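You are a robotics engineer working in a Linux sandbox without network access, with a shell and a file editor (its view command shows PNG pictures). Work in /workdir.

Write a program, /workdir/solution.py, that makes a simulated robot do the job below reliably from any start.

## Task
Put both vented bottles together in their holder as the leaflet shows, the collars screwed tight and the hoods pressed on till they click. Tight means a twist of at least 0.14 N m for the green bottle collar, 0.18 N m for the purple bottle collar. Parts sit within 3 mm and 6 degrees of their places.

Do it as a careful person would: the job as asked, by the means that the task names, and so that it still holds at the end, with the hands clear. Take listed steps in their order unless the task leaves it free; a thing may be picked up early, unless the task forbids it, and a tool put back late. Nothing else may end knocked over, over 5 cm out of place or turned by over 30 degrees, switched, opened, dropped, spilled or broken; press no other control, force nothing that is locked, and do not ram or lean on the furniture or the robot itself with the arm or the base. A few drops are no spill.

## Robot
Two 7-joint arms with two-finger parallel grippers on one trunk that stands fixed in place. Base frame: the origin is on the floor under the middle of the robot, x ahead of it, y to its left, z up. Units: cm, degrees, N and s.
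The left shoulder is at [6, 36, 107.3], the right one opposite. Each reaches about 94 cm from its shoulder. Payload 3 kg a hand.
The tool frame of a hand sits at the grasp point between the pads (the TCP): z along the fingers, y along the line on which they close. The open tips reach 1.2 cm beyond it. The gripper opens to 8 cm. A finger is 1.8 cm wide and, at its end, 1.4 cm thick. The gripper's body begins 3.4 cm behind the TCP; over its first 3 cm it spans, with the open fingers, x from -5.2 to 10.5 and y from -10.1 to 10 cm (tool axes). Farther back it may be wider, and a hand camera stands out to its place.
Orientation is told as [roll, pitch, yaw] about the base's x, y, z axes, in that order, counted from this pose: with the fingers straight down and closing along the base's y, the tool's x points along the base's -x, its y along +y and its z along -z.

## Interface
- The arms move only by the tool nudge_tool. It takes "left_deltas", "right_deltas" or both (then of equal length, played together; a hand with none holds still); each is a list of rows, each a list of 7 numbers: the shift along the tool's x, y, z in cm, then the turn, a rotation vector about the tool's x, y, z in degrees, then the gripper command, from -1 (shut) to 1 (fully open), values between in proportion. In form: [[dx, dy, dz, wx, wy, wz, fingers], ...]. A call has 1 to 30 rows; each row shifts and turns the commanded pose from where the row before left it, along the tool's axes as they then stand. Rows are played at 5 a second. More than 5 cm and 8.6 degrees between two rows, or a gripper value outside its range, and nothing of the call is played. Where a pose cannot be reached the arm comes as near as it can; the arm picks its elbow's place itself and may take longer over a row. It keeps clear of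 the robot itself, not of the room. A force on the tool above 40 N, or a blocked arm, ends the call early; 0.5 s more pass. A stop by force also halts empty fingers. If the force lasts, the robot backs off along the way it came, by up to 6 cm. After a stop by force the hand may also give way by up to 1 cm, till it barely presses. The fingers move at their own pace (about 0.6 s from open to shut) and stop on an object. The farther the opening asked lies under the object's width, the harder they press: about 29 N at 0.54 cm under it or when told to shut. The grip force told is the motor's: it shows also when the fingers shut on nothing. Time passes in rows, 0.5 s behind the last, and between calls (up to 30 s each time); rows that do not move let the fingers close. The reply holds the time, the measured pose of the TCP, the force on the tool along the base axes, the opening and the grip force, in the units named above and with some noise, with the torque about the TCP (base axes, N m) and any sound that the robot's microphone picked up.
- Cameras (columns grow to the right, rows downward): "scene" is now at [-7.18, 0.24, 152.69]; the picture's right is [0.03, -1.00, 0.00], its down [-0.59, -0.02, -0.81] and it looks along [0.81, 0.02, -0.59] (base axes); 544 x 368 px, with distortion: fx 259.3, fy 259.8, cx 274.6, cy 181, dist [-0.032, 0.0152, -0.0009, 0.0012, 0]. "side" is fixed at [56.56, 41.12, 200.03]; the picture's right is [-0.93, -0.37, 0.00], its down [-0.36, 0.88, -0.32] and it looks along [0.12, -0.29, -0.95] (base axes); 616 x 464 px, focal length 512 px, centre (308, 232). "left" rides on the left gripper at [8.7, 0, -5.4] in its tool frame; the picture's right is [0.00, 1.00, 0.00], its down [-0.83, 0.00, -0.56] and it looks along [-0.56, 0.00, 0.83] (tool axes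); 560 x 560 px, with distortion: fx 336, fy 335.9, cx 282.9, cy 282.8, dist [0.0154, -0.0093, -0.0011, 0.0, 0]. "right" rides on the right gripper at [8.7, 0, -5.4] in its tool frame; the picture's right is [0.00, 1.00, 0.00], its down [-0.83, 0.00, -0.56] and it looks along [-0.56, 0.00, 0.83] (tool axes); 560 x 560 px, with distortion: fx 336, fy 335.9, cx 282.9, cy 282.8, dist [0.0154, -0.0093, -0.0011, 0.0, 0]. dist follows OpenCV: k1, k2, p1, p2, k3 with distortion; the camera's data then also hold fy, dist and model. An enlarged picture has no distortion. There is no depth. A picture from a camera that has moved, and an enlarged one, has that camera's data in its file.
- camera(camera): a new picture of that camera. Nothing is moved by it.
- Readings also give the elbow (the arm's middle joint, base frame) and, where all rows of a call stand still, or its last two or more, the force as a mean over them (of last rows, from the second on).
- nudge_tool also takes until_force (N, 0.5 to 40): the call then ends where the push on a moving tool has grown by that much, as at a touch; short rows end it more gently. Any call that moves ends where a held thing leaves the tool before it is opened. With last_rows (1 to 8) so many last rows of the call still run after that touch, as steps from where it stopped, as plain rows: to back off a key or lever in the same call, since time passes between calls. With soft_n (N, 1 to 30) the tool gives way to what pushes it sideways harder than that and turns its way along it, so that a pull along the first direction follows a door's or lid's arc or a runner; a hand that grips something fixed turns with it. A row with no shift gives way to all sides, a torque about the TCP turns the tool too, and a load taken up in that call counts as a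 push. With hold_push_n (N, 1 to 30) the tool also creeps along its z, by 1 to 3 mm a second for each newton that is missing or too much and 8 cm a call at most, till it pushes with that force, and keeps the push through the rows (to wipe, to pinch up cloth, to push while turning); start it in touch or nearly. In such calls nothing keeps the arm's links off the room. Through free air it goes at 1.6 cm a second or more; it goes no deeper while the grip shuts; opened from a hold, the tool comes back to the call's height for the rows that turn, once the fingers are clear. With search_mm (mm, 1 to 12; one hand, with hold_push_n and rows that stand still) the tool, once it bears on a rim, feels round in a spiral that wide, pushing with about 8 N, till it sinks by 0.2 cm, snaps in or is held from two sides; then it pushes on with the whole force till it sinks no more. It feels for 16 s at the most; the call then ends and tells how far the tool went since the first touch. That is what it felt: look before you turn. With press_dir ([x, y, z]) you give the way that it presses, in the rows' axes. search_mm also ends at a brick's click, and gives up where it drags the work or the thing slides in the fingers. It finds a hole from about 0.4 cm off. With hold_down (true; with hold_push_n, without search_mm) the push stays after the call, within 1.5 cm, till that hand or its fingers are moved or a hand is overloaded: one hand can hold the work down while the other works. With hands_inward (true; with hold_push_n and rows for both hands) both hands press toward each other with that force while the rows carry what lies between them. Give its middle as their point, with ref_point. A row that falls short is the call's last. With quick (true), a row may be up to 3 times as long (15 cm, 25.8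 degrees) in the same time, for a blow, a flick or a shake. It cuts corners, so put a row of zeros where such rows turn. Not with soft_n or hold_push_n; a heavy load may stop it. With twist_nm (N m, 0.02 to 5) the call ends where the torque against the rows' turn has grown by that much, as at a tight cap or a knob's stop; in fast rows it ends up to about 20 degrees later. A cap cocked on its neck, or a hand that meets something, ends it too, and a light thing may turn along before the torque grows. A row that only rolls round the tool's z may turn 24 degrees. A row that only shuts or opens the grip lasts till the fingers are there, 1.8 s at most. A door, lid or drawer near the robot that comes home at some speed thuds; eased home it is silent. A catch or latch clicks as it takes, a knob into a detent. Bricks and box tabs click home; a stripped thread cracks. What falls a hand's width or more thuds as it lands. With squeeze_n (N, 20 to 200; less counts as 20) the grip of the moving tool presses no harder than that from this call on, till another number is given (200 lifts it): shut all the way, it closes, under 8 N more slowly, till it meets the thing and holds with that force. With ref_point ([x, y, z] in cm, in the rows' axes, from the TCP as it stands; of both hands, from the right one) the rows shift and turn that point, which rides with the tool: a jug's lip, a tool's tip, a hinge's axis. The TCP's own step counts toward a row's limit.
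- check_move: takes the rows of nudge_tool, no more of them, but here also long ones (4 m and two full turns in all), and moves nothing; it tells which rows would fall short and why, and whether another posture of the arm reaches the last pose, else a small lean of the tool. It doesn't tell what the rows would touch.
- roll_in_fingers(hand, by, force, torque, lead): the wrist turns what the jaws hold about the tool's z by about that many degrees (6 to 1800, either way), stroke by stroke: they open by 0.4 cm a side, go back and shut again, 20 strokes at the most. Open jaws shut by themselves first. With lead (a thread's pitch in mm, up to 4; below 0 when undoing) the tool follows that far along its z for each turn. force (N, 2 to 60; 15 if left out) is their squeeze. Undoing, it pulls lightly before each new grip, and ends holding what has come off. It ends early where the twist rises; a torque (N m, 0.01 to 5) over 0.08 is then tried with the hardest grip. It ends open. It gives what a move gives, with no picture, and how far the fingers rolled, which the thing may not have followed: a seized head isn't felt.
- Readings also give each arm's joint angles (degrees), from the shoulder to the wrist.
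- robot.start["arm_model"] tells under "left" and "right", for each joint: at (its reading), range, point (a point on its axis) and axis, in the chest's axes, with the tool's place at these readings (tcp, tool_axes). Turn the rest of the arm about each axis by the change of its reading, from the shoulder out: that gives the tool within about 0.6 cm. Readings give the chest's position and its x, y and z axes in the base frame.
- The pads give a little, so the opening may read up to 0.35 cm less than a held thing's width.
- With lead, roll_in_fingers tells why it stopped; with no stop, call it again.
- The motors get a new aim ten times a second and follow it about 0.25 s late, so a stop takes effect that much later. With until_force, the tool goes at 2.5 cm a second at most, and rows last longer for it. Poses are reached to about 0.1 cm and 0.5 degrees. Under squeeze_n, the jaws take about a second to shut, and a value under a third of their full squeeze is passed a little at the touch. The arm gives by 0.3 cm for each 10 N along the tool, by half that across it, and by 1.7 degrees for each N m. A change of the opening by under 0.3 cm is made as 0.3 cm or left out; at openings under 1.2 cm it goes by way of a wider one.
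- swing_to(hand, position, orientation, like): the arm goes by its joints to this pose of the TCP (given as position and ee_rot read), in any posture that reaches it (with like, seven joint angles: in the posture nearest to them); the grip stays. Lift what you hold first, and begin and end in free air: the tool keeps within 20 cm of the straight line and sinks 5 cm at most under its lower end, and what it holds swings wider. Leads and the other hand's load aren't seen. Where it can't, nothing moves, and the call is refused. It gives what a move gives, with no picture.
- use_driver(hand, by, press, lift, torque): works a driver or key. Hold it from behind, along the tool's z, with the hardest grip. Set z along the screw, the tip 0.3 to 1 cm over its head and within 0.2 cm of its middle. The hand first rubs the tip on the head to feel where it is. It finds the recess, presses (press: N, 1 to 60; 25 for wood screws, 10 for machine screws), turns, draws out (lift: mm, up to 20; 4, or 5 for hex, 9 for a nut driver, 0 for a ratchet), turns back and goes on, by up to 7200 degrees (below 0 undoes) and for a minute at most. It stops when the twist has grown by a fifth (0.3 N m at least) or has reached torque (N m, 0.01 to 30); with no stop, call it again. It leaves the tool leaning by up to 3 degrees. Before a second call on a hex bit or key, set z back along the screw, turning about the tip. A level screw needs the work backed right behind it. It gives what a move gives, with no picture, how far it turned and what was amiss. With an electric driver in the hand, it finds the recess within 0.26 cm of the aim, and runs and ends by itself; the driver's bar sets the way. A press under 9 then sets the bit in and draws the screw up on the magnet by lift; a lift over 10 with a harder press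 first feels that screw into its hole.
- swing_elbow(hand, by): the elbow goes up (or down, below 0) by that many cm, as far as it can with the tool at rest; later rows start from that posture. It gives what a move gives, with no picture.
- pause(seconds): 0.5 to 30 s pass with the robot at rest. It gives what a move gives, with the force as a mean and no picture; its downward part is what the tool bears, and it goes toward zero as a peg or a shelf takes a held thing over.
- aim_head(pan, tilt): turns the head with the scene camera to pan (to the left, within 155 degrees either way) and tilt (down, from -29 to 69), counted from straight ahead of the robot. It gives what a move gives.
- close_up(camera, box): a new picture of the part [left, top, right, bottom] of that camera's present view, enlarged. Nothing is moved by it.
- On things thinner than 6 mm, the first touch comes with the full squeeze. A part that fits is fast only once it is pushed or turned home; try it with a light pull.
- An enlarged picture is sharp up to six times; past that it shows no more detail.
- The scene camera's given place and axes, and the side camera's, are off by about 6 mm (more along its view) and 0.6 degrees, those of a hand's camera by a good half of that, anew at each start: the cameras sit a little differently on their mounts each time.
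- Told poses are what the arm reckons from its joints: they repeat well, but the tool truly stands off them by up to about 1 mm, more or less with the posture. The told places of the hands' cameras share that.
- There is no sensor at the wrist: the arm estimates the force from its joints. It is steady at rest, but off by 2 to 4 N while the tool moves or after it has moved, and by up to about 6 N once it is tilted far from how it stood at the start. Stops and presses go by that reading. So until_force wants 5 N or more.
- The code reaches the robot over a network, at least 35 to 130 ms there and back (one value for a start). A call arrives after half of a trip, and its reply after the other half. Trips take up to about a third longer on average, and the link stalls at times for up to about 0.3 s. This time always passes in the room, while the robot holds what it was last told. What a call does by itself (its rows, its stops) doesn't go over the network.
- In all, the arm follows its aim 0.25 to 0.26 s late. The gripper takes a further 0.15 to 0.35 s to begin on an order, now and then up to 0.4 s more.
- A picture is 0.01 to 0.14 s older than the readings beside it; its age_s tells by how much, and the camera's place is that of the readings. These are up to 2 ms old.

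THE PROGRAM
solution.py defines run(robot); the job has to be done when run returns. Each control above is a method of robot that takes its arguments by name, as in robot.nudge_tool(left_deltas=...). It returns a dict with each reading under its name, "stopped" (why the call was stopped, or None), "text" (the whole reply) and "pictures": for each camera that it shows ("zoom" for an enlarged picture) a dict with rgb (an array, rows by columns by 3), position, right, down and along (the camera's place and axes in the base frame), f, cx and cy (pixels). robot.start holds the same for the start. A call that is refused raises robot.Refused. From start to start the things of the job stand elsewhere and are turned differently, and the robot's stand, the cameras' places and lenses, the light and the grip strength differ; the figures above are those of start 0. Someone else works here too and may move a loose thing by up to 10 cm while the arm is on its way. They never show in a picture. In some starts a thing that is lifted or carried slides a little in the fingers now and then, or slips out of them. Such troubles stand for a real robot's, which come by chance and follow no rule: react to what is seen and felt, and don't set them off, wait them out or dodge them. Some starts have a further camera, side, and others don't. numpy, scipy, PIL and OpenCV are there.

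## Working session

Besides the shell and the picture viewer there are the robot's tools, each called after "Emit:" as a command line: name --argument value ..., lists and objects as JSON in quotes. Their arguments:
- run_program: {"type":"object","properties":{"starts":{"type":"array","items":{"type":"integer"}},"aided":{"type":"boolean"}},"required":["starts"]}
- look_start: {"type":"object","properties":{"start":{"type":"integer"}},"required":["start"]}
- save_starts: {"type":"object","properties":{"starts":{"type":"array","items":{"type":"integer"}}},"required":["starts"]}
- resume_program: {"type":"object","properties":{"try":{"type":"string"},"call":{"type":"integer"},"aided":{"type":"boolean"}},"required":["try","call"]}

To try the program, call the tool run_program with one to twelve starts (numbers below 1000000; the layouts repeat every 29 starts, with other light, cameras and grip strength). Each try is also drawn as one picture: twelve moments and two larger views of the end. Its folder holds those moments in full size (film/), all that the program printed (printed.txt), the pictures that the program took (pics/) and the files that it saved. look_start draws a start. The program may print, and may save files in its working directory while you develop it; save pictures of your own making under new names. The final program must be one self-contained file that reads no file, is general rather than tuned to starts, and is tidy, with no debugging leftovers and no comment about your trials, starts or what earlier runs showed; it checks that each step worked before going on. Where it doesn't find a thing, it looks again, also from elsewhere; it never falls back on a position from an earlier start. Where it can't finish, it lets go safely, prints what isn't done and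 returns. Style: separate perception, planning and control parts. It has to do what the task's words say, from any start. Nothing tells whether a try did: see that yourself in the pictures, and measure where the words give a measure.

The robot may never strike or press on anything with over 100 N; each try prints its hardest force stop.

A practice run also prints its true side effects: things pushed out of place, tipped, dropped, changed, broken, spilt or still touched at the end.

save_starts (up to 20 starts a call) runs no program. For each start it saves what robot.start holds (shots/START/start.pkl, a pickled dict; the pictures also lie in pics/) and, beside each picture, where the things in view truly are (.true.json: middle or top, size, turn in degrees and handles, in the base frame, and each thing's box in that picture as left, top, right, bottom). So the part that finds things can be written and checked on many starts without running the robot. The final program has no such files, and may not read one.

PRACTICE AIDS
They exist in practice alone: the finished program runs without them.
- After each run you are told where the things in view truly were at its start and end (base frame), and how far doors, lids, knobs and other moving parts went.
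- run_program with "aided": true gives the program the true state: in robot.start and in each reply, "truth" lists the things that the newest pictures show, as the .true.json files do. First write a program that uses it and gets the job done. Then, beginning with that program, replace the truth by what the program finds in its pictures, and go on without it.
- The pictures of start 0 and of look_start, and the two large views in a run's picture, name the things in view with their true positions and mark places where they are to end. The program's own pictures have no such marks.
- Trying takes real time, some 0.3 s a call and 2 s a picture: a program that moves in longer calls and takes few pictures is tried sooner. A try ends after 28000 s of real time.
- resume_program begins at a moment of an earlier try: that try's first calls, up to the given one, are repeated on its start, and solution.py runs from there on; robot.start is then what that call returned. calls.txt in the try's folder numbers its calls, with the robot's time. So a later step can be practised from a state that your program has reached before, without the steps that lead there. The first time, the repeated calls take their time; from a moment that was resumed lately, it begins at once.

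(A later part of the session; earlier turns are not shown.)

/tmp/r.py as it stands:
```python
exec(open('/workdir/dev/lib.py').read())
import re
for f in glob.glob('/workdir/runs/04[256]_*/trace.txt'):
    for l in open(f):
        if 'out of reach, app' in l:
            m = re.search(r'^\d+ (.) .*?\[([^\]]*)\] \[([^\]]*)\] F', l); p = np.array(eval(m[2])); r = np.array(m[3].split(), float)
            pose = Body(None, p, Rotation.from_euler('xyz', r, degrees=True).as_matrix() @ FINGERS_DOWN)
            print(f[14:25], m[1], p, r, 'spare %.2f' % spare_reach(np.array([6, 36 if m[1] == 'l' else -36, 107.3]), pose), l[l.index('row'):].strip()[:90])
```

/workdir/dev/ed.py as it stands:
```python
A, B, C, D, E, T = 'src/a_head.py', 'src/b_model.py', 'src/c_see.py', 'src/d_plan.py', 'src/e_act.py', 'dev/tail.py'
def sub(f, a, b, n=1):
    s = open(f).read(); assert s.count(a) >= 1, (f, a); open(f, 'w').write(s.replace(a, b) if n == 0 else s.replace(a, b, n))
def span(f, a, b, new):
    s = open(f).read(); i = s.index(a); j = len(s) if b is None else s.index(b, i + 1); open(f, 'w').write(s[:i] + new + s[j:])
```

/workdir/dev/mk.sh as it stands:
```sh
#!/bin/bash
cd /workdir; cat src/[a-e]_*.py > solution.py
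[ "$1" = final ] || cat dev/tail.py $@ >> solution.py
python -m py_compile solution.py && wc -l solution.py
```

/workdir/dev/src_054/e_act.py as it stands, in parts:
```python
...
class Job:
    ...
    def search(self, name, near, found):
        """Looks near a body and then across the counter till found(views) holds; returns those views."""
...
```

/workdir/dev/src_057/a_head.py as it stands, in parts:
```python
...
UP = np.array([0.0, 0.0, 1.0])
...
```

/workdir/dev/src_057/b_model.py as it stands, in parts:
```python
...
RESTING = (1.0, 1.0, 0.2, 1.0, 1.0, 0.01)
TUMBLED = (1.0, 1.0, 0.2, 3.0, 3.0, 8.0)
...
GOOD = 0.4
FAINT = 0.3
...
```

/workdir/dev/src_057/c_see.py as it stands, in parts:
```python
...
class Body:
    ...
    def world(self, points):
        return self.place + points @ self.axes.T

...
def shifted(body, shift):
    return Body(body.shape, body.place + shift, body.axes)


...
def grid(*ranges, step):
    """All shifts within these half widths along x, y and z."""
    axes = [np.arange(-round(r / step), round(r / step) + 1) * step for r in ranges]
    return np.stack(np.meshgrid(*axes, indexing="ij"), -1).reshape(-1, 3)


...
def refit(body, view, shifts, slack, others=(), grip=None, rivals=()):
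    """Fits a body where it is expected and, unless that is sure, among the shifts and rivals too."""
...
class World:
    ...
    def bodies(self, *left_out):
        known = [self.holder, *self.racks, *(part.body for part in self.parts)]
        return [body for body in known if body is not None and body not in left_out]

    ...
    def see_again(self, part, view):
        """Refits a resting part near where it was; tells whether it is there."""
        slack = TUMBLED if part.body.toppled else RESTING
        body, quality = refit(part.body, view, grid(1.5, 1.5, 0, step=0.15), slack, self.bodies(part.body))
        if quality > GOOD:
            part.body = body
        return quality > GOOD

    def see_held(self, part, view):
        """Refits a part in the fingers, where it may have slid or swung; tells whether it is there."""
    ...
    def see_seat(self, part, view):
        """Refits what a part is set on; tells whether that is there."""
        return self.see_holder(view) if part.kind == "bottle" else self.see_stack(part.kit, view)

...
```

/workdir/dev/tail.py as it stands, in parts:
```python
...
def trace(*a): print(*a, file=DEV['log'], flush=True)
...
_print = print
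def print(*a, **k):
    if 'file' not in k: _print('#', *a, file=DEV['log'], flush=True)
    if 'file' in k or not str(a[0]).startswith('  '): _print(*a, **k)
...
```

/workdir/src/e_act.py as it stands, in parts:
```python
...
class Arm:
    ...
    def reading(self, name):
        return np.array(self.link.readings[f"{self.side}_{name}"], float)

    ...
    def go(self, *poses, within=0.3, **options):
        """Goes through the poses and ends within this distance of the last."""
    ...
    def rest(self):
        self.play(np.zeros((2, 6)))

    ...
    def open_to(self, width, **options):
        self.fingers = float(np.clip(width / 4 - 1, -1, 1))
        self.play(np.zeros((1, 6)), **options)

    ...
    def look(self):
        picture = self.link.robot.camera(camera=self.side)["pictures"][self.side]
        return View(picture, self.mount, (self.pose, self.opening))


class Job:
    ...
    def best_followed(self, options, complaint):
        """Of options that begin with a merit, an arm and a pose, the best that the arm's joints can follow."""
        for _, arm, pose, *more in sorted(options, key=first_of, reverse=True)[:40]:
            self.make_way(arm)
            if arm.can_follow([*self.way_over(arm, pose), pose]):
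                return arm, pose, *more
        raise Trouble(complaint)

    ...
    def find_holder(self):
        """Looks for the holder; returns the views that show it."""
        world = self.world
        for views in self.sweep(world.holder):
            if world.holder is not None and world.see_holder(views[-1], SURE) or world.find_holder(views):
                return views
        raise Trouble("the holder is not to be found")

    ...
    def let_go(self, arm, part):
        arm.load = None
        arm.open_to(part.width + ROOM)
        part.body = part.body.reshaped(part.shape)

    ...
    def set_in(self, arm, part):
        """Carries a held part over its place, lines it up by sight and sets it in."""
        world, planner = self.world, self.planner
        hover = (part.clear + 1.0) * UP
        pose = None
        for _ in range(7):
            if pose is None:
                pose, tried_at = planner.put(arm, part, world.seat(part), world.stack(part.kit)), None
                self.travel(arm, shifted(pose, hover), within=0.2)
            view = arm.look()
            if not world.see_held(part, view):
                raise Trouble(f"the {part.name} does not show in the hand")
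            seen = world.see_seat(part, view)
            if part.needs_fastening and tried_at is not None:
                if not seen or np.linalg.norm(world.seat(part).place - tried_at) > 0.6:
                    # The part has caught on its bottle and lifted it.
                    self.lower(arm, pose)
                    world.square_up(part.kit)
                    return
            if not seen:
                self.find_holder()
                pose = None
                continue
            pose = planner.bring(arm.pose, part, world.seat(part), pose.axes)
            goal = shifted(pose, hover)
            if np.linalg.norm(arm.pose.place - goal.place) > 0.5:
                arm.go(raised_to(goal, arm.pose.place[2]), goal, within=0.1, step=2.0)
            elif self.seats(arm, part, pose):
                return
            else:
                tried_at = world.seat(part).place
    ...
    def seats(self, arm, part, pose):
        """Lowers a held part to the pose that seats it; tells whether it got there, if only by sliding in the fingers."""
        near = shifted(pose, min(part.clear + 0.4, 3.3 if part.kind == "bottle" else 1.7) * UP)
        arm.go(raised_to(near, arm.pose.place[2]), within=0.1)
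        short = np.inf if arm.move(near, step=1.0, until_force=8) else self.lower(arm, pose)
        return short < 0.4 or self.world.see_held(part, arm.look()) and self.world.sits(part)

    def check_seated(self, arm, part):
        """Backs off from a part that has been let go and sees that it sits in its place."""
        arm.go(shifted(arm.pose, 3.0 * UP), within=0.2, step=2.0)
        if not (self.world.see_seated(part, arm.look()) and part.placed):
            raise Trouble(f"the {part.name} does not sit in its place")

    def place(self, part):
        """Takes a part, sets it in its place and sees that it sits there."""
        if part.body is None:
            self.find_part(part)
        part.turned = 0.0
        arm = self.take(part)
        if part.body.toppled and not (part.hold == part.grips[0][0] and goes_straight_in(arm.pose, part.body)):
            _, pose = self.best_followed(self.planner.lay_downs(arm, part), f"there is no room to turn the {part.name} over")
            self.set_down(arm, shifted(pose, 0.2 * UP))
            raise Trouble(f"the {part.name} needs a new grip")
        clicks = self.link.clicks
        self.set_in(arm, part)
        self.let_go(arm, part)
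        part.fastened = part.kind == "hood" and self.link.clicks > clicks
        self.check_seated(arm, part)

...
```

```bash
cd /workdir; sed -n '326,400p' runs/057_start11/trace.txt | cut -c1-190 | tail -62; echo; sed -n '556,566p' runs/057_start11/trace.txt | cut -c1-200
```

```text
161 r 1 {'squeeze_n': 25} [72.67, -29.76, 93.53] [   0.   45. -160.] F [1.7, 0.7, 2.1] Tz -0.15 w 1.18 23.2 j -29 30 33 126 -7 -13 -197 
162 r 6  [72.62, -29.79, 101.46] [   0.   45. -160.] F [1.1, 0.5, 0.3] Tz -0.09 w 1.18 22.8 j -43 22 46 126 -18 -4 -186 
163 r 28  [71.31, -1.83, 116.06] [ -0. -36.  26.] F [-0.6, 0.5, 1.3] Tz -0.17 w 1.14 22.5 j -3 17 34 98 -19 31 14 
164 camera {'camera': 'right'}
     see_held purple vent True err [ 0.03  0.23 -0.01] tilt 3.7/3 q 0.69 0.2s
     see_stack False err [-0.02  0.08  0.1 ] tilt 1.0/0 q 0.00 0.0s
165 r 8  [63.67, 6.94, 116.51] [  0. -10. -16.] F [1.0, -0.9, 2.4] Tz -0.08 w 1.14 22.3 j 20 29 27 67 -22 80 62 
166 camera {'camera': 'right'}
167 r 7  [66.02, -1.09, 116.39] [ 0. -5. 25.] F [0.5, -0.8, 1.9] Tz -0.04 w 1.14 22.2 j 2 26 36 75 -16 78 13 
168 camera {'camera': 'right'}
     see_holder True err [-0.17  0.12  0.08] tilt 0.0/0 q 0.62 0.1s
169 r 5  [71.11, -1.92, 116.44] [ -1. -33.  31.] F [-0.4, 0.9, 0.9] Tz -0.07 w 1.14 21.8 j -4 18 36 96 -17 37 7 
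170 camera {'camera': 'right'}
     see_held purple vent True err [-0.06  0.13 -0.01] tilt 1.3/2 q 0.73 0.0s
     see_stack False err [-0.05  0.06  0.09] tilt 1.0/0 q 0.09 0.0s
171 r 8  [63.67, 6.74, 116.49] [  0. -10. -15.] F [0.2, -0.6, 1.0] Tz -0.05 w 1.14 21.9 j 19 29 28 67 -22 80 61 
172 camera {'camera': 'right'}
173 r 7  [66.06, -1.09, 116.46] [-0. -5. 25.] F [-0.3, 0.8, 1.9] Tz -0.07 w 1.14 22.8 j 3 26 36 74 -16 79 13 
174 camera {'camera': 'right'}
     see_holder False err [-0.17  0.12  0.08] tilt 0.0/0 q 0.57 0.3s
     find_holder True err [-0.15  0.17  0.  ] tilt 0.0/0 q 0.09 3.0s
175 r 5  [71.16, -1.69, 116.44] [ -0. -34.  30.] F [0.7, 1.0, 2.1] Tz -0.1 w 1.14 22.0 j -5 18 37 96 -16 35 8 
176 camera {'camera': 'right'}
     see_held purple vent True err [-0.17  0.09 -0.01] tilt 1.0/1 q 0.72 0.0s
     see_stack False err [-0.01  0.11  0.02] tilt 1.0/0 q 0.00 0.0s
177 r 8  [63.58, 6.85, 116.31] [ -0. -10. -15.] F [-0.4, 0.5, 1.1] Tz -0.16 w 1.14 22.2 j 19 30 28 67 -22 80 61 
178 camera {'camera': 'right'}
179 r 7  [66.03, -1.09, 116.42] [ 0. -5. 25.] F [1.4, 0.6, 1.0] Tz -0.13 w 1.14 22.8 j 4 25 34 75 -15 78 13 
180 camera {'camera': 'right'}
     see_holder True err [-0.19  0.17  0.01] tilt 0.0/0 q 0.60 0.1s
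181 r 5  [71.25, -1.84, 116.26] [ -1. -33.  30.] F [-0.1, 0.6, 0.9] Tz -0.06 w 1.14 22.0 j -5 18 36 96 -17 35 8 
182 camera {'camera': 'right'}
     see_held purple vent True err [-0.21  0.09  0.09] tilt 1.0/1 q 0.75 0.0s
     see_stack False err [-0.05  0.11  0.02] tilt 1.0/0 q 0.00 0.0s
183 r 8  [63.64, 6.82, 116.36] [  0. -10. -15.] F [0.8, -0.5, 0.8] Tz 0.05 w 1.14 22.3 j 19 29 28 68 -22 80 61 
184 camera {'camera': 'right'}
185 r 7  [66.0, -1.04, 116.35] [ 0. -5. 25.] F [0.8, -0.2, 1.3] Tz 0.13 w 1.14 22.3 j 4 26 34 74 -15 78 13 
186 camera {'camera': 'right'}
     see_holder False err [-0.19  0.17  0.01] tilt 0.0/0 q 0.59 0.3s
     find_holder True err [-0.18  0.17  0.  ] tilt 0.0/0 q 0.11 2.8s
187 r 5  [71.34, -1.82, 116.33] [ -1. -34.  30.] F [0.1, 0.3, 1.4] Tz -0.08 w 1.14 22.6 j -4 18 36 96 -17 35 7 
188 camera {'camera': 'right'}
     see_held purple vent True err [-0.23  0.01  0.03] tilt 1.1/1 q 0.75 0.0s
     see_stack False err [-0.05  0.11  0.02] tilt 1.0/0 q 0.00 0.0s
189 r 8  [63.67, 6.85, 116.3] [ -0. -10. -15.] F [1.3, -2.0, 1.6] Tz 0.06 w 1.14 21.8 j 19 30 27 67 -22 80 61 
190 camera {'camera': 'right'}
191 r 7  [66.02, -1.0, 116.37] [ 0. -5. 25.] F [0.7, 0.4, 1.3] Tz 0.11 w 1.14 22.0 j 5 26 33 74 -14 78 13 
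192 camera {'camera': 'right'}
     see_holder True err [-0.17  0.17  0.01] tilt 0.0/0 q 0.61 0.0s
193 r 5  [71.26, -1.8, 116.34] [ -1. -33.  30.] F [-0.9, 1.3, 2.3] Tz -0.05 w 1.14 22.2 j -5 18 36 96 -17 35 7 
194 camera {'camera': 'right'}
     see_held purple vent True err [-0.05  0.15 -0.01] tilt 2.1/2 q 0.73 0.3s
     see_stack False err [-0.04  0.11  0.02] tilt 1.0/0 q 0.00 0.0s
195 r 8  [63.72, 6.7, 116.78] [  0. -10. -15.] F [0.2, -0.3, 1.6] Tz -0.09 w 1.14 21.8 j 19 29 28 67 -22 80 61 
196 camera {'camera': 'right'}
197 r 7  [66.03, -1.08, 116.71] [-0. -5. 25.] F [-0.2, 1.6, 2.2] Tz 0.07 w 1.14 21.7 j 5 26 33 74 -15 79 13 
198 camera {'camera': 'right'}
     see_holder False err [-0.17  0.17  0.01] tilt 0.0/0 q 0.59 0.3s
     find_holder True err [-0.16  0.16  0.01] tilt 0.0/0 q 0.11 2.7s
199 r 5  [71.18, -1.88, 116.72] [ -1. -32.  30.] F [-0.8, 0.5, 1.7] Tz -0.05 w 0.42 0.0 j -2 18 34 95 -15 38 6 
200 r 2  [71.17, -1.87, 116.74] [ -1. -32.  30.] F [-0.5, 0.7, 1.7] Tz -0.03 w 0.0 17.1 j -2 18 34 95 -15 38 6 STOP stopped in row 1 (right hand): the held thing left the tool; the commanded
# Trouble: the purple vent slipped out of the fingers

#     take left [62.74 37.67 94.13] yaw -19 roll -21 lean 25 calls 1
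272 l 4  [60.49, 38.42, 108.1] [  0. -25. -19.] F [-0.8, -1.6, -0.1] Tz 0.15 w 3.38 0.0 j -40 -12 36 135 30 34 -45 
273 camera {'camera': 'left'}
     see_again green vent True err [-0.13 -0.05  0.16] tilt 80.5/80 q 0.74 0.0s
274 l 7 {'until_force': 10} [62.7, 37.77, 98.48] [  0. -25. -20.] F [-0.3, -1.1, 0.1] Tz 0.11 w 3.38 0.0 j -40 3 38 136 20 18 -40 
275 camera {'camera': 'left'}
     see_again green vent True err [-0.08 -0.08  0.09] tilt 80.2/80 q 0.86 0.0s
276 l 4 {'until_force': 10} [62.78, 37.68, 94.15] [ -0. -25. -19.] F [-0.4, -0.2, -0.5] Tz 0.09 w 3.38 0.1 j -38 10 36 138 17 10 -38 
277 camera {'camera': 'left'}
     see_again green vent False err [-0.08 -0.08  0.09] tilt 80.2/80 q 0.40 0.1s
# Trouble: the green vent has been moved
```

```bash
cd /workdir; for r in 042_start7 049_start39 050_start71 054_start58; do echo == $r; grep -B4 "slipped" runs/$r/trace.txt | cut -c1-150; done
```

```text
== 042_start7
132 l 1 {'squeeze_n': 200} [67.21, 22.75, 93.38] [  0. -20.  10.] F [1.2, -2.4, -0.7] Tz 0.05 w 2.44 16.6 STOP stopped in row 1 (left hand): the held 
133 l 2  [67.21, 22.75, 93.39] [  0. -20.  10.] F [1.2, -2.4, -0.6] Tz 0.05 w 2.92 3.5 
134 l 2  [67.22, 22.71, 95.33] [  0. -20.  10.] F [0.0, -2.5, -0.4] Tz 0.09 w 2.97 0.7 
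135 l 2  [67.22, 22.72, 95.34] [  0. -20.  10.] F [-0.1, -2.5, -0.4] Tz 0.08 w 2.98 0.0 
# Trouble: the green teat slipped out of the fingers
== 049_start39
134 l 2  [68.29, 19.36, 93.39] [  0. -20.  10.] F [0.4, 0.4, 0.2] Tz 0.11 w 2.97 2.5 j -25 27 43 116 -50 33 61 
135 l 2  [68.29, 19.36, 93.38] [  0. -20.  10.] F [0.5, 0.2, 0.0] Tz 0.11 w 3.03 2.5 j -25 27 43 116 -50 33 61 
136 l 2  [68.29, 19.35, 95.37] [  0. -20.  10.] F [0.5, -0.2, -0.4] Tz 0.02 w 3.0 0.0 j -27 25 44 116 -47 34 58 
137 l 2  [68.29, 19.35, 95.37] [  0. -20.  10.] F [0.4, -0.2, -0.3] Tz 0.01 w 3.0 0.1 j -27 25 44 116 -47 34 58 
# Trouble: the green teat slipped out of the fingers
== 050_start71
     see_held purple bottle True  q 0.82 0.0s
     see_holder True  q 0.70 0.1s
32 r 7  [70.38, 0.04, 112.2] [ -0. -20.  30.] F [-0.4, -0.4, -0.9] Tz -0.09 w 0.14 0.1 j 0 26 36 87 -20 52 10 STOP stopped in row 4 (right hand): the 
33 r 2  [70.38, 0.03, 112.2] [ -0. -20.  30.] F [-1.4, 1.0, -1.7] Tz -0.12 w 0.0 24.3 j 0 26 36 87 -20 52 10 
# Trouble: the purple bottle slipped out of the fingers
--
301 l 1 {'squeeze_n': 60} [75.56, 23.49, 93.61] [  0. -10. -35.] F [0.4, 0.8, -0.3] Tz -0.01 w 5.24 29.9 j -130 -43 130 94 46 53 -51 
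302 l 2  [75.52, 23.49, 95.58] [  0. -10. -35.] F [0.7, 1.3, -1.7] Tz -0.03 w 5.24 29.7 j -129 -42 128 93 45 55 -50 
303 l 9  [69.88, 10.15, 113.88] [  0. -10. -20.] F [0.6, 0.2, 1.6] Tz -0.18 w 1.26 0.0 j -109 -31 116 86 30 70 -14 STOP stopped in row 9 (left hand): 
304 l 2  [69.9, 10.16, 113.86] [  0. -10. -20.] F [-0.6, -0.8, 1.9] Tz -0.03 w 0.0 23.4 j -109 -31 116 86 30 70 -14 
# Trouble: the green collar slipped out of the fingers
== 054_start58
127 r 2  [70.38, -18.43, 93.32] [  0. -20.  -0.] F [0.0, 1.1, 0.7] Tz 0.24 w 2.11 1.6 j -18 28 35 112 -42 29 45 
128 r 2  [70.35, -18.42, 95.33] [  0. -20.  -0.] F [0.0, 0.6, 0.7] Tz 0.14 w 2.11 1.6 j -20 26 37 112 -39 31 43 
129 r 8  [75.16, -3.43, 110.76] [  0. -19.  25.] F [-1.9, -0.1, 1.3] Tz 0.1 w 2.02 0.1 j -8 36 47 78 -32 57 15  heard: thud
130 r 2  [75.15, -3.42, 110.73] [  0. -20.  25.] F [-1.4, 0.7, 0.8] Tz 0.01 w 2.02 0.1 j -8 36 47 78 -32 57 16 
# Trouble: the purple teat slipped out of the fingers
```

```bash
cd /workdir; grep -ln "teat" dev/x*.py dev/e*.py; for v in 022 043 045 046 050; do grep -hn "TEAT_SQUASH =\|TEAT_SQUEEZE\|0\.8[0-9]* \* part.width" dev/src_$v/*.py; done; python - <<'E'
import glob,re
for f in sorted(glob.glob('runs/05[0-4]_*/trace.txt')):
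    L=open(f).read().split('\n'); out=[]
    for i,l in enumerate(L):
        if "'squeeze_n': 200" in l:
            s=[]
            for m in L[i:i+8]:
                g=re.search(r' w (\S+) (\S+) j',m)
                if g: s.append('%s/%s'%g.groups())
                elif 'camera' in m: break
            out.append(' '.join(s))
    print(f[5:16], ' | '.join(out))
E
```

```text
dev/x1.py
dev/x16.py
dev/x24.py
dev/x25.py
dev/x5.py
dev/e1.py
dev/e12.py
dev/e3.py
dev/e5.py
dev/e6.py
dev/e7.py
dev/e9.py
6:TEAT_SQUASH = 0.895
7:TEAT_SQUASH = 0.895
7:TEAT_SQUASH = 0.895
050_start34 2.12/2.4 2.11/1.2 2.11/1.8 2.11/2.4 2.11/2.1 | 3.06/2.4 2.58/15.1 3.0/2.4 3.0/2.7 3.0/2.3 3.0/1.9
050_start43 2.11/2.9 2.11/2.4 2.11/1.8 2.11/3.0 2.11/2.3 | 2.91/2.6 2.91/2.8 2.91/1.9 2.91/2.3 2.91/2.4
050_start59 2.11/2.1 2.11/1.4 2.11/1.4 2.11/1.7 2.11/1.3 | 2.99/2.4 2.96/1.7 2.96/1.8 2.96/1.7 2.96/2.0
050_start60 2.1/2.5 2.1/2.1 2.1/2.0 2.1/2.4 2.1/2.1 | 2.93/4.7 2.9/3.4 2.9/2.8 2.9/3.5 2.9/3.0
050_start62 2.11/2.7 2.11/2.3 2.11/1.9 2.11/2.6 2.11/2.7 | 3.0/2.9 3.0/2.3 3.0/2.3 3.0/2.6 3.0/2.6
050_start63 2.13/1.8 2.13/2.0 2.13/2.0 2.13/1.9 2.13/2.0 | 3.0/1.9 3.0/2.7 3.0/2.0 3.0/2.0 3.0/2.2
050_start64 2.13/2.2 2.12/1.6 2.12/1.8 2.12/2.6 2.12/1.9 | 3.0/3.6 2.98/1.9 2.98/2.6 2.98/2.3 2.98/2.1
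050_start66 2.15/2.9 2.11/2.0 2.11/1.6 2.11/2.6 2.11/2.3 | 2.46/14.8 2.92/2.5 2.92/2.3 2.92/2.3 2.92/1.9
050_start69 2.11/1.9 2.11/2.0 2.11/1.5 2.11/1.9 2.11/1.9 | 3.0/2.4 2.97/1.9 2.97/2.1 2.97/1.9 2.97/1.9 2.97/1.6
050_start70 2.16/2.0 2.13/1.9 2.13/1.7 2.13/2.2 2.13/1.5 | 3.04/2.5 3.04/2.1 3.04/1.7 3.04/2.0 3.04/1.7
050_start71 2.04/3.0 2.02/3.0 2.02/2.4 2.02/2.5 2.02/2.2 | 2.44/13.9 2.91/2.6 2.91/2.3 2.91/2.8 2.91/2.6
050_start72 2.05/3.3 2.03/3.1 2.03/2.3 2.03/2.4 2.03/3.2 | 2.93/2.2 2.91/2.0 2.91/2.1 2.91/2.1 2.91/2.3
051_start64 
052_start0/ 
052_start3/ 
052_start4/ 
053_start3/ 
054_start58 1.94/26.6 2.09/1.3 2.11/1.6 2.11/1.6 2.02/0.1 2.02/0.1 2.02/0.0
054_start61 2.11/1.8 2.1/1.6 2.1/1.7 2.1/1.7 2.1/2.3 | 2.9/3.9 2.9/3.2 2.9/3.1 2.9/3.0 2.9/3.2
054_start65 2.11/2.0 2.11/1.9 2.11/1.8 2.11/1.5 2.11/1.7 | 2.43/15.4 2.98/2.4 2.98/2.0 2.98/1.8 2.98/2.1
054_start67 2.06/27.9 2.09/1.9 2.09/1.9 2.09/2.5 2.06/1.5 | 2.93/0.0 2.99/2.4 2.96/1.6 2.96/1.6 2.96/1.4
054_start68 2.13/2.0 2.13/1.3 2.13/1.1 2.13/1.0 2.13/1.0 | 3.02/2.4 3.0/1.7 3.0/1.5 3.0/1.9 3.0/1.5
054_start87 2.09/2.0 2.09/1.7 2.09/1.6 2.09/2.2 2.09/2.1 | 2.37/17.1 2.46/19.9 2.96/2.8 2.96/2.1 2.96/1.6 2.96/2.4
054_start88 2.11/2.4 2.11/1.9 2.11/2.6 2.11/1.5 2.11/1.7 | 2.92/3.7 2.89/3.0 2.89/3.5 2.89/3.3 2.89/2.5
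054_start90 2.1/2.4 2.1/1.6 2.1/2.0 2.1/1.8 2.1/1.7 | 2.95/2.7 2.95/2.5 2.95/2.1 2.95/2.5 2.95/2.4
054_start91 2.11/1.6 2.11/1.5 2.11/1.9 2.11/1.9 2.11/1.8 | 2.98/1.1 3.0/2.4 3.0/1.6 3.0/1.7 3.0/2.4
054_start93 2.11/2.2 2.11/1.4 2.11/1.9 2.11/1.8 2.11/1.6 | 2.98/1.9 2.98/1.7 2.98/1.7 2.98/2.3 2.98/2.1
054_start95 2.05/3.0 2.05/2.9 2.05/2.6 2.05/3.0 2.05/2.6 | 2.85/23.7 2.48/13.7 3.01/1.6 2.98/1.4 2.98/1.6 3.04/3.4
054_start99 2.05/4.1 2.0/3.1 2.0/2.1 2.0/2.3 2.0/2.8 | 2.98/2.7 2.96/1.4 2.96/1.6 2.96/1.9 2.96/1.7
```

```bash
cd /workdir; grep -n -B16 -A6 "slipped" runs/054_start58/trace.txt | cut -c1-170; cat dev/x16.py | head -40; cat dev/x5.py | head -40
```

```text
208-118 r 9  [66.99, -18.55, 109.66] [  0. -20.  -0.] F [0.0, 0.6, 0.8] Tz 0.16 w 3.39 0.0 j -28 7 47 114 -16 42 27 
209-119 r 1  [67.06, -18.3, 109.54] [  0. -20.  -0.] F [0.1, 1.0, 1.2] Tz 0.24 w 3.39 0.1 j -28 7 46 114 -16 42 28 
210-120 camera {'camera': 'right'}
211-     see_again purple teat True  q 0.83 0.0s
212-121 r 8 {'until_force': 10} [70.35, -18.32, 98.37] [ -0. -20.   0.] F [0.4, 0.0, 1.0] Tz 0.25 w 3.39 0.1 j -21 23 39 112 -35 34 40 
213-122 camera {'camera': 'right'}
214-     see_again purple teat True  q 0.91 0.0s
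215-123 r 4 {'until_force': 10} [70.38, -18.43, 93.3] [  0. -20.  -0.] F [0.0, 1.0, 1.0] Tz 0.23 w 3.39 0.2 j -18 28 35 112 -42 29 45 
216-124 camera {'camera': 'right'}
217-     see_again purple teat True  q 0.86 0.1s
218-125 r 1 {'squeeze_n': 200} [70.38, -18.43, 93.32] [  0. -20.  -0.] F [0.1, 1.2, 1.1] Tz 0.25 w 1.94 26.6 j -18 28 35 112 -42 29 45 
219-126 r 2  [70.38, -18.43, 93.32] [  0. -20.  -0.] F [0.0, 0.9, 0.9] Tz 0.24 w 2.09 1.3 j -18 28 35 112 -42 29 45 STOP stopped in row 1 (right hand): the held thing lef
220-127 r 2  [70.38, -18.43, 93.32] [  0. -20.  -0.] F [0.0, 1.1, 0.7] Tz 0.24 w 2.11 1.6 j -18 28 35 112 -42 29 45 
221-128 r 2  [70.35, -18.42, 95.33] [  0. -20.  -0.] F [0.0, 0.6, 0.7] Tz 0.14 w 2.11 1.6 j -20 26 37 112 -39 31 43 
222-129 r 8  [75.16, -3.43, 110.76] [  0. -19.  25.] F [-1.9, -0.1, 1.3] Tz 0.1 w 2.02 0.1 j -8 36 47 78 -32 57 15  heard: thud
223-130 r 2  [75.15, -3.42, 110.73] [  0. -20.  25.] F [-1.4, 0.7, 0.8] Tz 0.01 w 2.02 0.1 j -8 36 47 78 -32 57 16 
224:# Trouble: the purple teat slipped out of the fingers
225-131 r 3  [75.19, -3.39, 115.68] [  0. -20.  25.] F [-1.1, -0.9, 0.4] Tz -0.02 w 2.02 0.0 j -7 35 47 72 -30 63 14 
226-132 r 7  [63.67, 5.03, 115.65] [  0. -10. -15.] F [-0.1, 0.3, 1.8] Tz 0.18 w 2.02 0.0 j 7 30 42 73 -28 79 64 
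227-133 camera {'camera': 'right'}
228-134 r 7  [66.01, -2.75, 115.68] [-0. -5. 25.] F [-0.4, 1.6, 1.4] Tz 0.08 w 2.02 0.1 j -9 28 51 78 -23 77 16 
229-135 camera {'camera': 'right'}
230-     see_holder False  q 0.58 0.4s

_stroke, _wind = Job.stroke, Job.wind_down
def stroke(self, plan, kit, angle):
    r = _stroke(self, plan, kit, angle); T = DEV['truth']; c, b = T[TRUE_NAMES[kit.collar.name]], T[TRUE_NAMES[kit.bottle.name]]
    DEV['zs'].append('%d:%.1f' % (DEV['rel'](), c['foot_top_z'][0] - b['foot_top_z'][1])); return r
def wind_down(self, plan, collar):
    kit = collar.kit; R, L = plan.turner, plan.steady; DEV['zs'] = []; acc = [0, None]
    def rel():
        T = DEV['truth']; a = (T[TRUE_NAMES[collar.name]]['yaw'] - T[TRUE_NAMES[kit.bottle.name]]['yaw'])
        if acc[1] is not None: acc[0] += (acc[1] - a + 180) % 360 - 180
        acc[1] = a; return acc[0]
    DEV['rel'] = rel; rel(); pad = R.pose.world(PAD); _wind(self, plan, collar)
    _print('LOCK', kit.colour, rel(), *DEV['zs'])
    def turn(a):
        R.play([[0, 0, 0, *(-UP @ R.pose.axes * a)]] + [np.zeros(6)]*2, ref_point=PAD.tolist())
        return '%d %.2f' % (rel(), (R.reading('ft_torque')[2] - L.reading('ft_torque')[2])/2)
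    for name, dz in (('push', -0.25), ('pull', 0.25), ('undo', 0)):
        R.open_to(collar.width + ROOM); R.go(tool_at(pad, yawed(-10 - 30*(name == 'undo')) @ plan.axes), within=0.15); R.open_to(0, squeeze_n=40)
        R.play([[*(dz * UP @ R.pose.axes), 0, 0, 0]] + [np.zeros(6)]*2); o = []
        for _ in range(14):
            o.append(turn(3 if dz else -3))
            if abs(float(o[-1].split()[1])) > (0.35 if dz else 0.6): break
        _print('  ', name, 'F%.0f' % (R.reading('wrist_force')[2] - L.reading('wrist_force')[2]), ' | '.join(o))
Job.stroke, Job.wind_down = stroke, wind_down
def _run(robot):
    job = Job(robot); job.survey(); k = job.world.kits[1]
    x = DEV['truth']['twin bottle holder']['centre'][0]
    variant = {75.0: 0, 76.9: 0, 73.3: 0, 78.8: 1, 78.1: 1, 74.4: 1, 78.6: 2, 76.6: 2, 70.1: 2}.get(x, 2)
    _print('variant', variant)
    for p in [k.bottle] + [k.vent, k.teat][:variant] + [k.collar]:
        try: job.place(p)
        except Trouble as t: _print(t); p.placed = True
    job.screw(k.collar)

def run(robot):
    robot = Spy(robot); col = 'purple'
    class A(Arm):
        def __init__(s, side): s.robot, s.side, s.readings, s.fingers, s.load = robot, side, robot.start, 0.4, None
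    arm, hold = A('right'), A('left'); robot.camera(camera='right'); hold.readings = arm.readings = robot.nudge_tool(right_deltas=[[0]*6+[0.4]])
    job = Job.__new__(Job)
    def rel():
        T = DEV['truth']; c, b = T[TRUE_NAMES[col+' collar']]['yaw'], T[TRUE_NAMES[col+' bottle']]['yaw']
        return '%g t%g' % ((c-b) % 360, (T[TRUE_NAMES[col+' teat']]['yaw']-b) % 360)
    c = np.array(DEV['truth'][TRUE_NAMES[col+' collar']]['centre'])
    arm.go(Body(None, [c[0], c[1], 103.35], attitude(70, 0)), within=0.1)
    arm.open_to(0, squeeze_n=60)
    arm.go(Body(None, [c[0], c[1], 107.5], attitude(70, 0)), Body(None, [62, -4, 112], attitude(70, 0)), Body(None, [58, -4, 122], attitude(70, 0)), within=0.1)
    robot.camera(camera='right')
    b = np.array(DEV['truth'][TRUE_NAMES[col+' bottle']]['centre']); _print(b, rel())
    hold.fingers = 1; ax = attitude(-60, 90)
    hold.go(Body(None, b + [0, 0, -2] - 9*ax[:, 2], ax))
    hold.go(tool_at(b + [0, 0, -2], ax), within=0.1, step=1.5)
    hold.open_to(0, squeeze_n=60); _print('hold', hold.opening, hold.reading('gripper_force'))
    robot.camera(camera='right'); arm.rest()
    class Col: hold = 0; body = Body(None, arm.pose.place)
    def series(tag, n, angle, push=None):
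        _print('\n' + tag, end=': ')
        for k in range(n):
            if angle > 0: job.stroke(arm, Col, angle, 1.5, push=push)
            else: arm.play([[0,0,0,0,0,angle/2]]*2)
            hold.readings = arm.readings
            _print('%.0f %s F%.0f %.2f %.2f' % (arm.reading('ee_rot')[2], rel(), arm.reading('wrist_force')[2], arm.reading('ft_torque')[2], hold.reading('ft_torque')[2]), 'HEARD' if 'heard' in arm.readings['text'] else '', end='| ')
    job.stroke(arm, Col, 0, 1, push=8); job.stroke(arm, Col, 0, 1, push=8)
    series('undo pushed', 12, -1)
    series('undo pushed', 6, -3)
    arm.move(shifted(arm.pose, 0.6*UP)); _print('pulled', arm.reading('wrist_force'))
    series('undo pulled', 6, -3)
```

```bash
cd /workdir; python - <<'E'
exec(open('dev/ed.py').read())
sub(C, """        slack = TUMBLED if part.body.toppled else RESTING
        body, quality = refit(part.body, view, grid(1.5, 1.5, 0, step=0.15), slack, self.bodies(part.body))
        if quality > GOOD:
            part.body = body
        return quality > GOOD""", """        slack, least = (TUMBLED, FAINT) if part.body.toppled else (RESTING, GOOD)
        body, quality = refit(part.body, view, grid(1.5, 1.5, 0, step=0.15), slack, self.bodies(part.body))
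        if quality > least:
            part.body = body
        return quality > least""")
sub(E, "        pose = None\n        for _ in range(7):", "        pose, seen_before = None, False\n        for _ in range(7):")
sub(E, """            if not seen:
                self.find_holder()
                pose = None
                continue""", """            if not (seen or seen_before):
                pose, seen_before = None, any(world.see_seat(part, view) for view in self.find_holder())
                continue""")
sub(E, """            _, pose = self.best_followed(self.planner.lay_downs""", """            self.world.see_held(part, arm.look())
            _, pose = self.best_followed(self.planner.lay_downs""")
E
cat > /tmp/v.sh <<'E'
cd /workdir
python dev/resume.py 054_start58 124 "job.holder_tries=0; p=P['purple teat']; arm.open_to($1, squeeze_n=$2)" "for _ in range(3): arm.rest(); _print(arm.opening, arm.reading('gripper_force'))" "p.home, p.taken = p.body, arm.pose; arm.load = p; arm.go(shifted(arm.pose, 2*UP), step=1.5); _print(arm.opening, arm.reading('gripper_force'))" "job.set_in(arm, p); _print(arm.opening, arm.reading('gripper_force')); job.let_go(arm, p); job.check_seated(arm, p); _print('seated'); return"
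E
bash /tmp/v.sh 1.75 200
```

```text
2155 solution.py
```

Emit:
resume_program --try "054_start58" --call 124 --aided true

```text
start 58: the program ran to its end; ended at 218 s after 16 calls; force stops 0; side effects: none; picture: runs/058_start58/film.png
truly, at the start (base frame, cm): twin bottle holder middle [75.0, 1.8, 92.8], turned -65.0 degrees; tall vented bottle middle [76.0, 28.5, 98.1], turned -91.0 degrees; wide vent tube middle [76.6, 36.5, 98.1], turned 179.0 degrees; wide latex teat middle [68.4, 20.6, 93.4], turned 179.0 degrees; short vented bottle middle [78.7, -25.6, 96.6], turned -85.0 degrees; narrow vent tube middle [79.9, -33.6, 96.6], turned -175.0 degrees; narrow latex teat middle [70.5, -18.4, 93.4], turned -175.0 degrees; green bottle collar middle [75.9, 20.0, 92.5], turned 179.0 degrees; green teat hood middle [68.0, 28.6, 93.6], turned 179.0 degrees; purple bottle collar middle [77.9, -17.2, 92.5], turned -175.0 degrees; purple teat hood middle [70.7, -26.4, 93.6], turned -175.0 degrees; tall bottle rack middle [72.0, 28.0, 96.2], turned -91.0 degrees; short bottle rack middle [74.6, -25.5, 94.7], turned -85.0 degrees
truly, at the end (base frame, cm): twin bottle holder middle [74.9, 1.8, 92.8], turned -86.0 degrees; tall vented bottle middle [74.5, 7.0, 98.5], turned -126.0 degrees; wide vent tube middle [74.4, 7.0, 101.0], turned 154.0 degrees; wide latex teat middle [68.4, 20.6, 93.4], turned 179.0 degrees; short vented bottle middle [75.2, -3.3, 97.0], turned -75.0 degrees; narrow vent tube middle [75.3, -3.4, 99.5], turned -145.0 degrees; narrow latex teat middle [75.4, -3.3, 104.5], turned -144.0 degrees; green bottle collar middle [75.9, 20.0, 92.5], turned 179.0 degrees; green teat hood middle [68.0, 28.6, 93.6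], turned 179.0 degrees; purple bottle collar middle [77.9, -17.2, 92.5], turned -175.0 degrees; purple teat hood middle [70.7, -26.4, 93.6], turned -175.0 degrees; puree pot middle [93.0, 5.0, 93.5], turned -90.0 degrees; short bottle rack middle [74.6, -25.5, 94.7], turned -85.0 degrees; coffee bean dish middle [94.0, -18.0, 93.3], turned -90.0 degrees; water jug middle [105.0, -5.0, 97.0], turned 0.0 degrees; tall bottle rack middle [72.0, 28.0, 96.2], turned -91.0 degrees
1.92 4.0
1.92 4.8
1.92 4.0
1.92 4.0
2.2 18.3
seated
calls 16 pics 3 real 28 cpu 1
```

```bash
cd /workdir; cut -c1-200 runs/058_start58/trace.txt; bash /tmp/v.sh 2.0585 200
```

```text
1 pause {'seconds': 0.5}
2 r 1 {'squeeze_n': 200} [70.35, -18.44, 93.32] [  0. -20.  -0.] F [0.0, 1.0, 1.1] Tz 0.24 w 1.94 4.7 j -18 28 35 112 -42 29 45 
3 r 2  [70.35, -18.44, 93.32] [  0. -20.  -0.] F [0.1, 1.0, 1.2] Tz 0.24 w 1.92 4.0 j -18 28 35 112 -42 29 45 
4 r 2  [70.35, -18.44, 93.31] [  0. -20.  -0.] F [0.2, 1.0, 1.0] Tz 0.23 w 1.92 4.8 j -18 28 35 112 -42 29 45 
5 r 2  [70.35, -18.44, 93.31] [  0. -20.  -0.] F [0.0, 1.0, 0.9] Tz 0.24 w 1.92 4.0 j -18 28 35 112 -42 29 45 
6 r 2  [70.36, -18.43, 95.29] [  0. -20.  -0.] F [0.5, 1.2, -0.1] Tz 0.08 w 1.92 4.0 j -20 26 37 112 -39 31 43 
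7 r 8  [75.19, -3.46, 110.84] [  0. -20.  25.] F [-0.4, -0.5, 0.0] Tz 0.03 w 1.89 4.7 j -8 36 47 78 -31 57 15 
8 camera {'camera': 'right'}
     see_held purple teat True err [ 0.   -0.08  0.01] tilt 1.2/0 q 0.73 0.1s
     see_stack True err [ 0.1  -0.01 -0.11] tilt 0.2/0 q 0.74 0.0s
9 r 4  [75.31, -3.39, 106.57] [ -0. -21.  25.] F [0.7, 0.6, 1.2] Tz 0.28 w 1.89 5.4 j -9 38 46 83 -35 51 18 
10 camera {'camera': 'right'}
     see_held purple teat True err [-0.02 -0.11 -0.02] tilt 0.3/1 q 0.84 0.0s
     see_stack True err [ 0.07 -0.03  0.  ] tilt 0.2/0 q 0.75 0.0s
11 r 1  [75.25, -3.28, 106.56] [ -0. -21.  25.] F [0.8, 0.1, 0.8] Tz 0.16 w 1.89 5.6 j -9 38 46 83 -35 50 18 
12 r 1 {'until_force': 8} [75.27, -3.28, 106.05] [ -0. -21.  25.] F [0.7, 0.2, 0.9] Tz 0.15 w 1.89 5.0 j -9 38 46 83 -35 50 18 
13 r 7 {'until_force': 6} [75.34, -3.38, 104.34] [  0. -21.  25.] F [0.1, 0.2, 3.5] Tz 0.13 w 2.2 18.3 j -9 39 45 84 -36 48 19 
     lower short -0.05 q 0.75 0.0s
14 r 1  [75.34, -3.37, 104.2] [  0. -21.  25.] F [-0.2, 0.1, 0.6] Tz 0.21 w 3.41 0.1 j -9 39 45 84 -36 48 19 
15 r 2  [75.32, -3.37, 107.21] [  0. -21.  25.] F [0.0, 0.8, 2.0] Tz 0.05 w 3.41 0.0 j -9 37 46 82 -34 51 17 
16 camera {'camera': 'right'}
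     see_stack True err [ 0.07 -0.03 -0.01] tilt 0.3/0 q 0.77 0.0s
     sits purple teat True [ 0.17 -0.01 -0.  ] tilt 0.2 q 0.84 0.0s
     see_seated purple teat True err [ 0.03 -0.06 -0.01] tilt 0.2/0 yaw -144 bottle -75 z 102.5 q 0.84 0.1s
2155 solution.py
```

Emit:
resume_program --try "054_start58" --call 124 --aided true

```text
start 58: the program ran to its end; ended at 215 s after 16 calls; force stops 0; side effects: none; picture: runs/059_start58/film.png
truly, at the start (base frame, cm): twin bottle holder middle [75.0, 1.8, 92.8], turned -65.0 degrees; tall vented bottle middle [76.0, 28.5, 98.1], turned -91.0 degrees; wide vent tube middle [76.6, 36.5, 98.1], turned 179.0 degrees; wide latex teat middle [68.4, 20.6, 93.4], turned 179.0 degrees; short vented bottle middle [78.7, -25.6, 96.6], turned -85.0 degrees; narrow vent tube middle [79.9, -33.6, 96.6], turned -175.0 degrees; narrow latex teat middle [70.5, -18.4, 93.4], turned -175.0 degrees; green bottle collar middle [75.9, 20.0, 92.5], turned 179.0 degrees; green teat hood middle [68.0, 28.6, 93.6], turned 179.0 degrees; purple bottle collar middle [77.9, -17.2, 92.5], turned -175.0 degrees; purple teat hood middle [70.7, -26.4, 93.6], turned -175.0 degrees; tall bottle rack middle [72.0, 28.0, 96.2], turned -91.0 degrees; short bottle rack middle [74.6, -25.5, 94.7], turned -85.0 degrees
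truly, at the end (base frame, cm): twin bottle holder middle [74.9, 1.8, 92.8], turned -86.0 degrees; tall vented bottle middle [74.5, 7.0, 98.5], turned -126.0 degrees; wide vent tube middle [74.4, 7.0, 101.0], turned 154.0 degrees; wide latex teat middle [68.4, 20.6, 93.4], turned 179.0 degrees; short vented bottle middle [75.2, -3.3, 97.0], turned -75.0 degrees; narrow vent tube middle [75.2, -3.3, 99.5], turned -144.0 degrees; narrow latex teat middle [75.2, -3.3, 104.5], turned -148.0 degrees; green bottle collar middle [75.9, 20.0, 92.5], turned 179.0 degrees; green teat hood middle [68.0, 28.6, 93.6], turned 179.0 degrees; purple bottle collar middle [77.9, -17.2, 92.5], turned -175.0 degrees; purple teat hood middle [70.7, -26.4, 93.6], turned -175.0 degrees; puree pot middle [93.0, 5.0, 93.5], turned -90.0 degrees; short bottle rack middle [74.6, -25.5, 94.7], turned -85.0 degrees; coffee bean dish middle [94.0, -18.0, 93.3], turned -90.0 degrees; water jug middle [105.0, -5.0, 97.0], turned 0.0 degrees; tall bottle rack middle [72.0, 28.0, 96.2], turned -91.0 degrees
2.09 0.2
2.11 1.9
2.11 1.5
2.11 1.8
2.11 2.0
seated
calls 16 pics 3 real 23 cpu 1
```

```bash
cd /workdir; grep -B9 "slipped" runs/049_start39/trace.txt | cut -c1-230; grep -B9 "slipped" runs/057_start2/trace.txt | cut -c1-230;  grep -B6 "slipped" runs/042_start10/trace.txt | cut -c1-230; cat runs/054_start58/calls.txt | sed -n 122,132p | cut -c1-200; grep -h "held thing" runs/054_start58/trace.txt | cut -c100-
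```

```text
     see_again green teat True err [-0.02 -0.11  0.06] tilt 0.2/0 q 0.89 0.1s
130 l 1 {'squeeze_n': 200} [68.29, 19.36, 93.39] [  0. -20.  10.] F [0.8, 0.6, 0.0] Tz 0.1 w 2.91 8.0 j -25 27 42 116 -50 33 61 
131 l 2  [68.29, 19.37, 93.39] [  0. -20.  10.] F [0.1, 0.5, 0.7] Tz 0.1 w 2.49 13.9 j -25 27 43 116 -50 33 61 STOP stopped in row 1 (left hand): the held thing left the tool; the commanded pose is now the 
132 l 2  [68.29, 19.36, 93.38] [  0. -20.  10.] F [0.5, 0.2, 0.2] Tz 0.11 w 2.97 2.8 j -25 27 43 116 -50 33 61 
133 l 2  [68.29, 19.36, 93.38] [  0. -20.  10.] F [0.2, 0.3, 0.1] Tz 0.11 w 2.52 14.0 j -25 27 43 116 -50 33 61 STOP stopped in row 1 (left hand): the held thing left the tool; the commanded pose is now the 
134 l 2  [68.29, 19.36, 93.39] [  0. -20.  10.] F [0.4, 0.4, 0.2] Tz 0.11 w 2.97 2.5 j -25 27 43 116 -50 33 61 
135 l 2  [68.29, 19.36, 93.38] [  0. -20.  10.] F [0.5, 0.2, 0.0] Tz 0.11 w 3.03 2.5 j -25 27 43 116 -50 33 61 
136 l 2  [68.29, 19.35, 95.37] [  0. -20.  10.] F [0.5, -0.2, -0.4] Tz 0.02 w 3.0 0.0 j -27 25 44 116 -47 34 58 
137 l 2  [68.29, 19.35, 95.37] [  0. -20.  10.] F [0.4, -0.2, -0.3] Tz 0.01 w 3.0 0.1 j -27 25 44 116 -47 34 58 
# Trouble: the green teat slipped out of the fingers
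740 r 4 {'until_force': 10} [73.27, -30.1, 93.43] [  0. -20.  10.] F [-0.5, -1.3, 0.7] Tz 0.09 w 3.39 0.0 j 18 24 -13 113 16 23 -16 
741 camera {'camera': 'right'}
     see_again purple teat True err [0.22 0.   0.12] tilt 0.1/0 q 0.86 0.0s
742 r 1 {'squeeze_n': 200} [73.27, -30.08, 93.46] [  0. -20.  10.] F [-0.4, -1.3, 0.7] Tz 0.09 w 1.96 10.0 j 18 24 -13 113 16 23 -16 
743 r 2  [73.27, -30.08, 93.46] [  0. -20.  10.] F [-0.6, -1.4, 0.8] Tz 0.09 w 1.88 6.2 j 18 24 -13 113 16 23 -16 STOP stopped in row 1 (right hand): the held thing left the tool; the commanded pose is now the
744 r 2  [73.27, -30.07, 93.46] [  0. -20.  10.] F [-0.5, -1.3, 0.8] Tz 0.09 w 2.07 2.5 j 18 24 -13 113 16 23 -16 
745 r 2  [73.27, -30.07, 93.46] [  0. -20.  10.] F [-0.5, -1.3, 0.9] Tz 0.09 w 2.13 2.5 j 18 24 -13 113 16 23 -16 
746 r 2  [73.25, -30.11, 95.49] [  0. -20.  10.] F [-0.8, -0.9, 0.2] Tz -0.08 w 2.07 0.1 j 18 22 -13 113 15 25 -15 
747 r 2  [73.25, -30.11, 95.48] [  0. -20.  10.] F [-0.9, -0.9, 0.3] Tz -0.1 w 2.07 0.1 j 18 22 -13 113 15 25 -15 
# Trouble: the purple teat slipped out of the fingers
     see_again purple teat True err [0.14 0.02 0.13] tilt 0.3/0 q 0.85 0.0s
110 r 1 {'squeeze_n': 200} [73.13, -18.71, 93.46] [ -0. -20.  30.] F [-1.8, -0.1, 0.2] Tz -0.06 w 1.92 27.0 
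111 r 2  [73.13, -18.71, 93.46] [ -0. -20.  30.] F [-1.7, -0.1, 0.3] Tz -0.03 w 1.64 19.7 STOP stopped in row 1 (right hand): the held thing left the tool; the commanded pose is now the
112 r 2  [73.12, -18.73, 95.46] [ -0. -20.  30.] F [-0.2, -0.4, -0.7] Tz -0.08 w 1.98 4.1 
113 r 8  [73.12, -18.67, 99.51] [  0. -20.  30.] F [0.1, -1.5, -0.3] Tz 0.15 w 2.01 0.1 STOP stopped in row 2 (right hand): the held thing left the tool; the commanded pose is now the
114 r 2  [73.13, -18.67, 99.51] [  0. -20.  30.] F [-0.2, -1.9, -0.3] Tz 0.16 w 2.01 0.0 
# Trouble: the purple teat slipped out of the fingers
--
     see_again purple teat True err [ 0.12 -0.02  0.17] tilt 0.2/0 q 0.87 0.0s
125 r 1 {'squeeze_n': 200} [73.07, -18.89, 93.45] [  0. -20.  30.] F [-0.4, -1.2, 0.4] Tz 0.21 w 1.89 27.2 
126 r 2  [73.07, -18.91, 93.45] [  0. -20.  30.] F [0.2, -1.4, 0.5] Tz 0.19 w 1.64 20.0 STOP stopped in row 1 (right hand): the held thing left the tool; the commanded pose is now the
127 r 2  [73.03, -18.95, 95.45] [  0. -20.  30.] F [0.0, 0.4, -0.6] Tz -0.15 w 1.98 3.7 
128 r 8  [70.95, -6.2, 110.78] [  0. -20.  25.] F [-0.8, -0.3, 0.7] Tz 0.07 w 1.95 0.0 
129 r 2  [70.97, -6.24, 110.76] [  0. -20.  25.] F [-0.9, -1.5, 0.5] Tz 0.13 w 1.95 0.1 
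# Trouble: the purple teat slipped out of the fingers
--
139 camera {'camera': 'right'}
     see_again purple teat True err [ 0.09 -0.03  0.13] tilt 0.3/0 q 0.87 0.1s
140 r 1 {'squeeze_n': 200} [73.19, -18.76, 93.44] [  0. -20.  30.] F [-0.3, -0.5, 1.0] Tz -0.06 w 1.64 20.0 STOP stopped in row 1 (right hand): the held thing left the tool; the commanded pose is now the
141 r 2  [73.19, -18.76, 93.44] [  0. -20.  30.] F [-0.3, -0.4, 1.1] Tz -0.05 w 1.77 24.0 
142 r 2  [73.16, -18.78, 95.41] [  0. -20.  30.] F [-0.6, -1.0, 0.1] Tz -0.13 w 2.01 0.1 
143 r 2  [73.15, -18.78, 95.41] [  0. -20.  30.] F [-0.5, -1.0, 0.1] Tz -0.13 w 2.01 0.1 
# Trouble: the purple teat slipped out of the fingers
122 196.6 s camera
123 199.4 s nudge_tool
124 199.5 s camera
125 200.7 s nudge_tool
126 201.1 s nudge_tool
127 202.6 s nudge_tool
128 203.6 s nudge_tool
129 205.8 s nudge_tool
130 206.8 s nudge_tool
131 208.0 s nudge_tool
132 210.1 s nudge_tool
12 -42 29 45 STOP stopped in row 1 (right hand): the held thing left the tool; the commanded pose is now the
```

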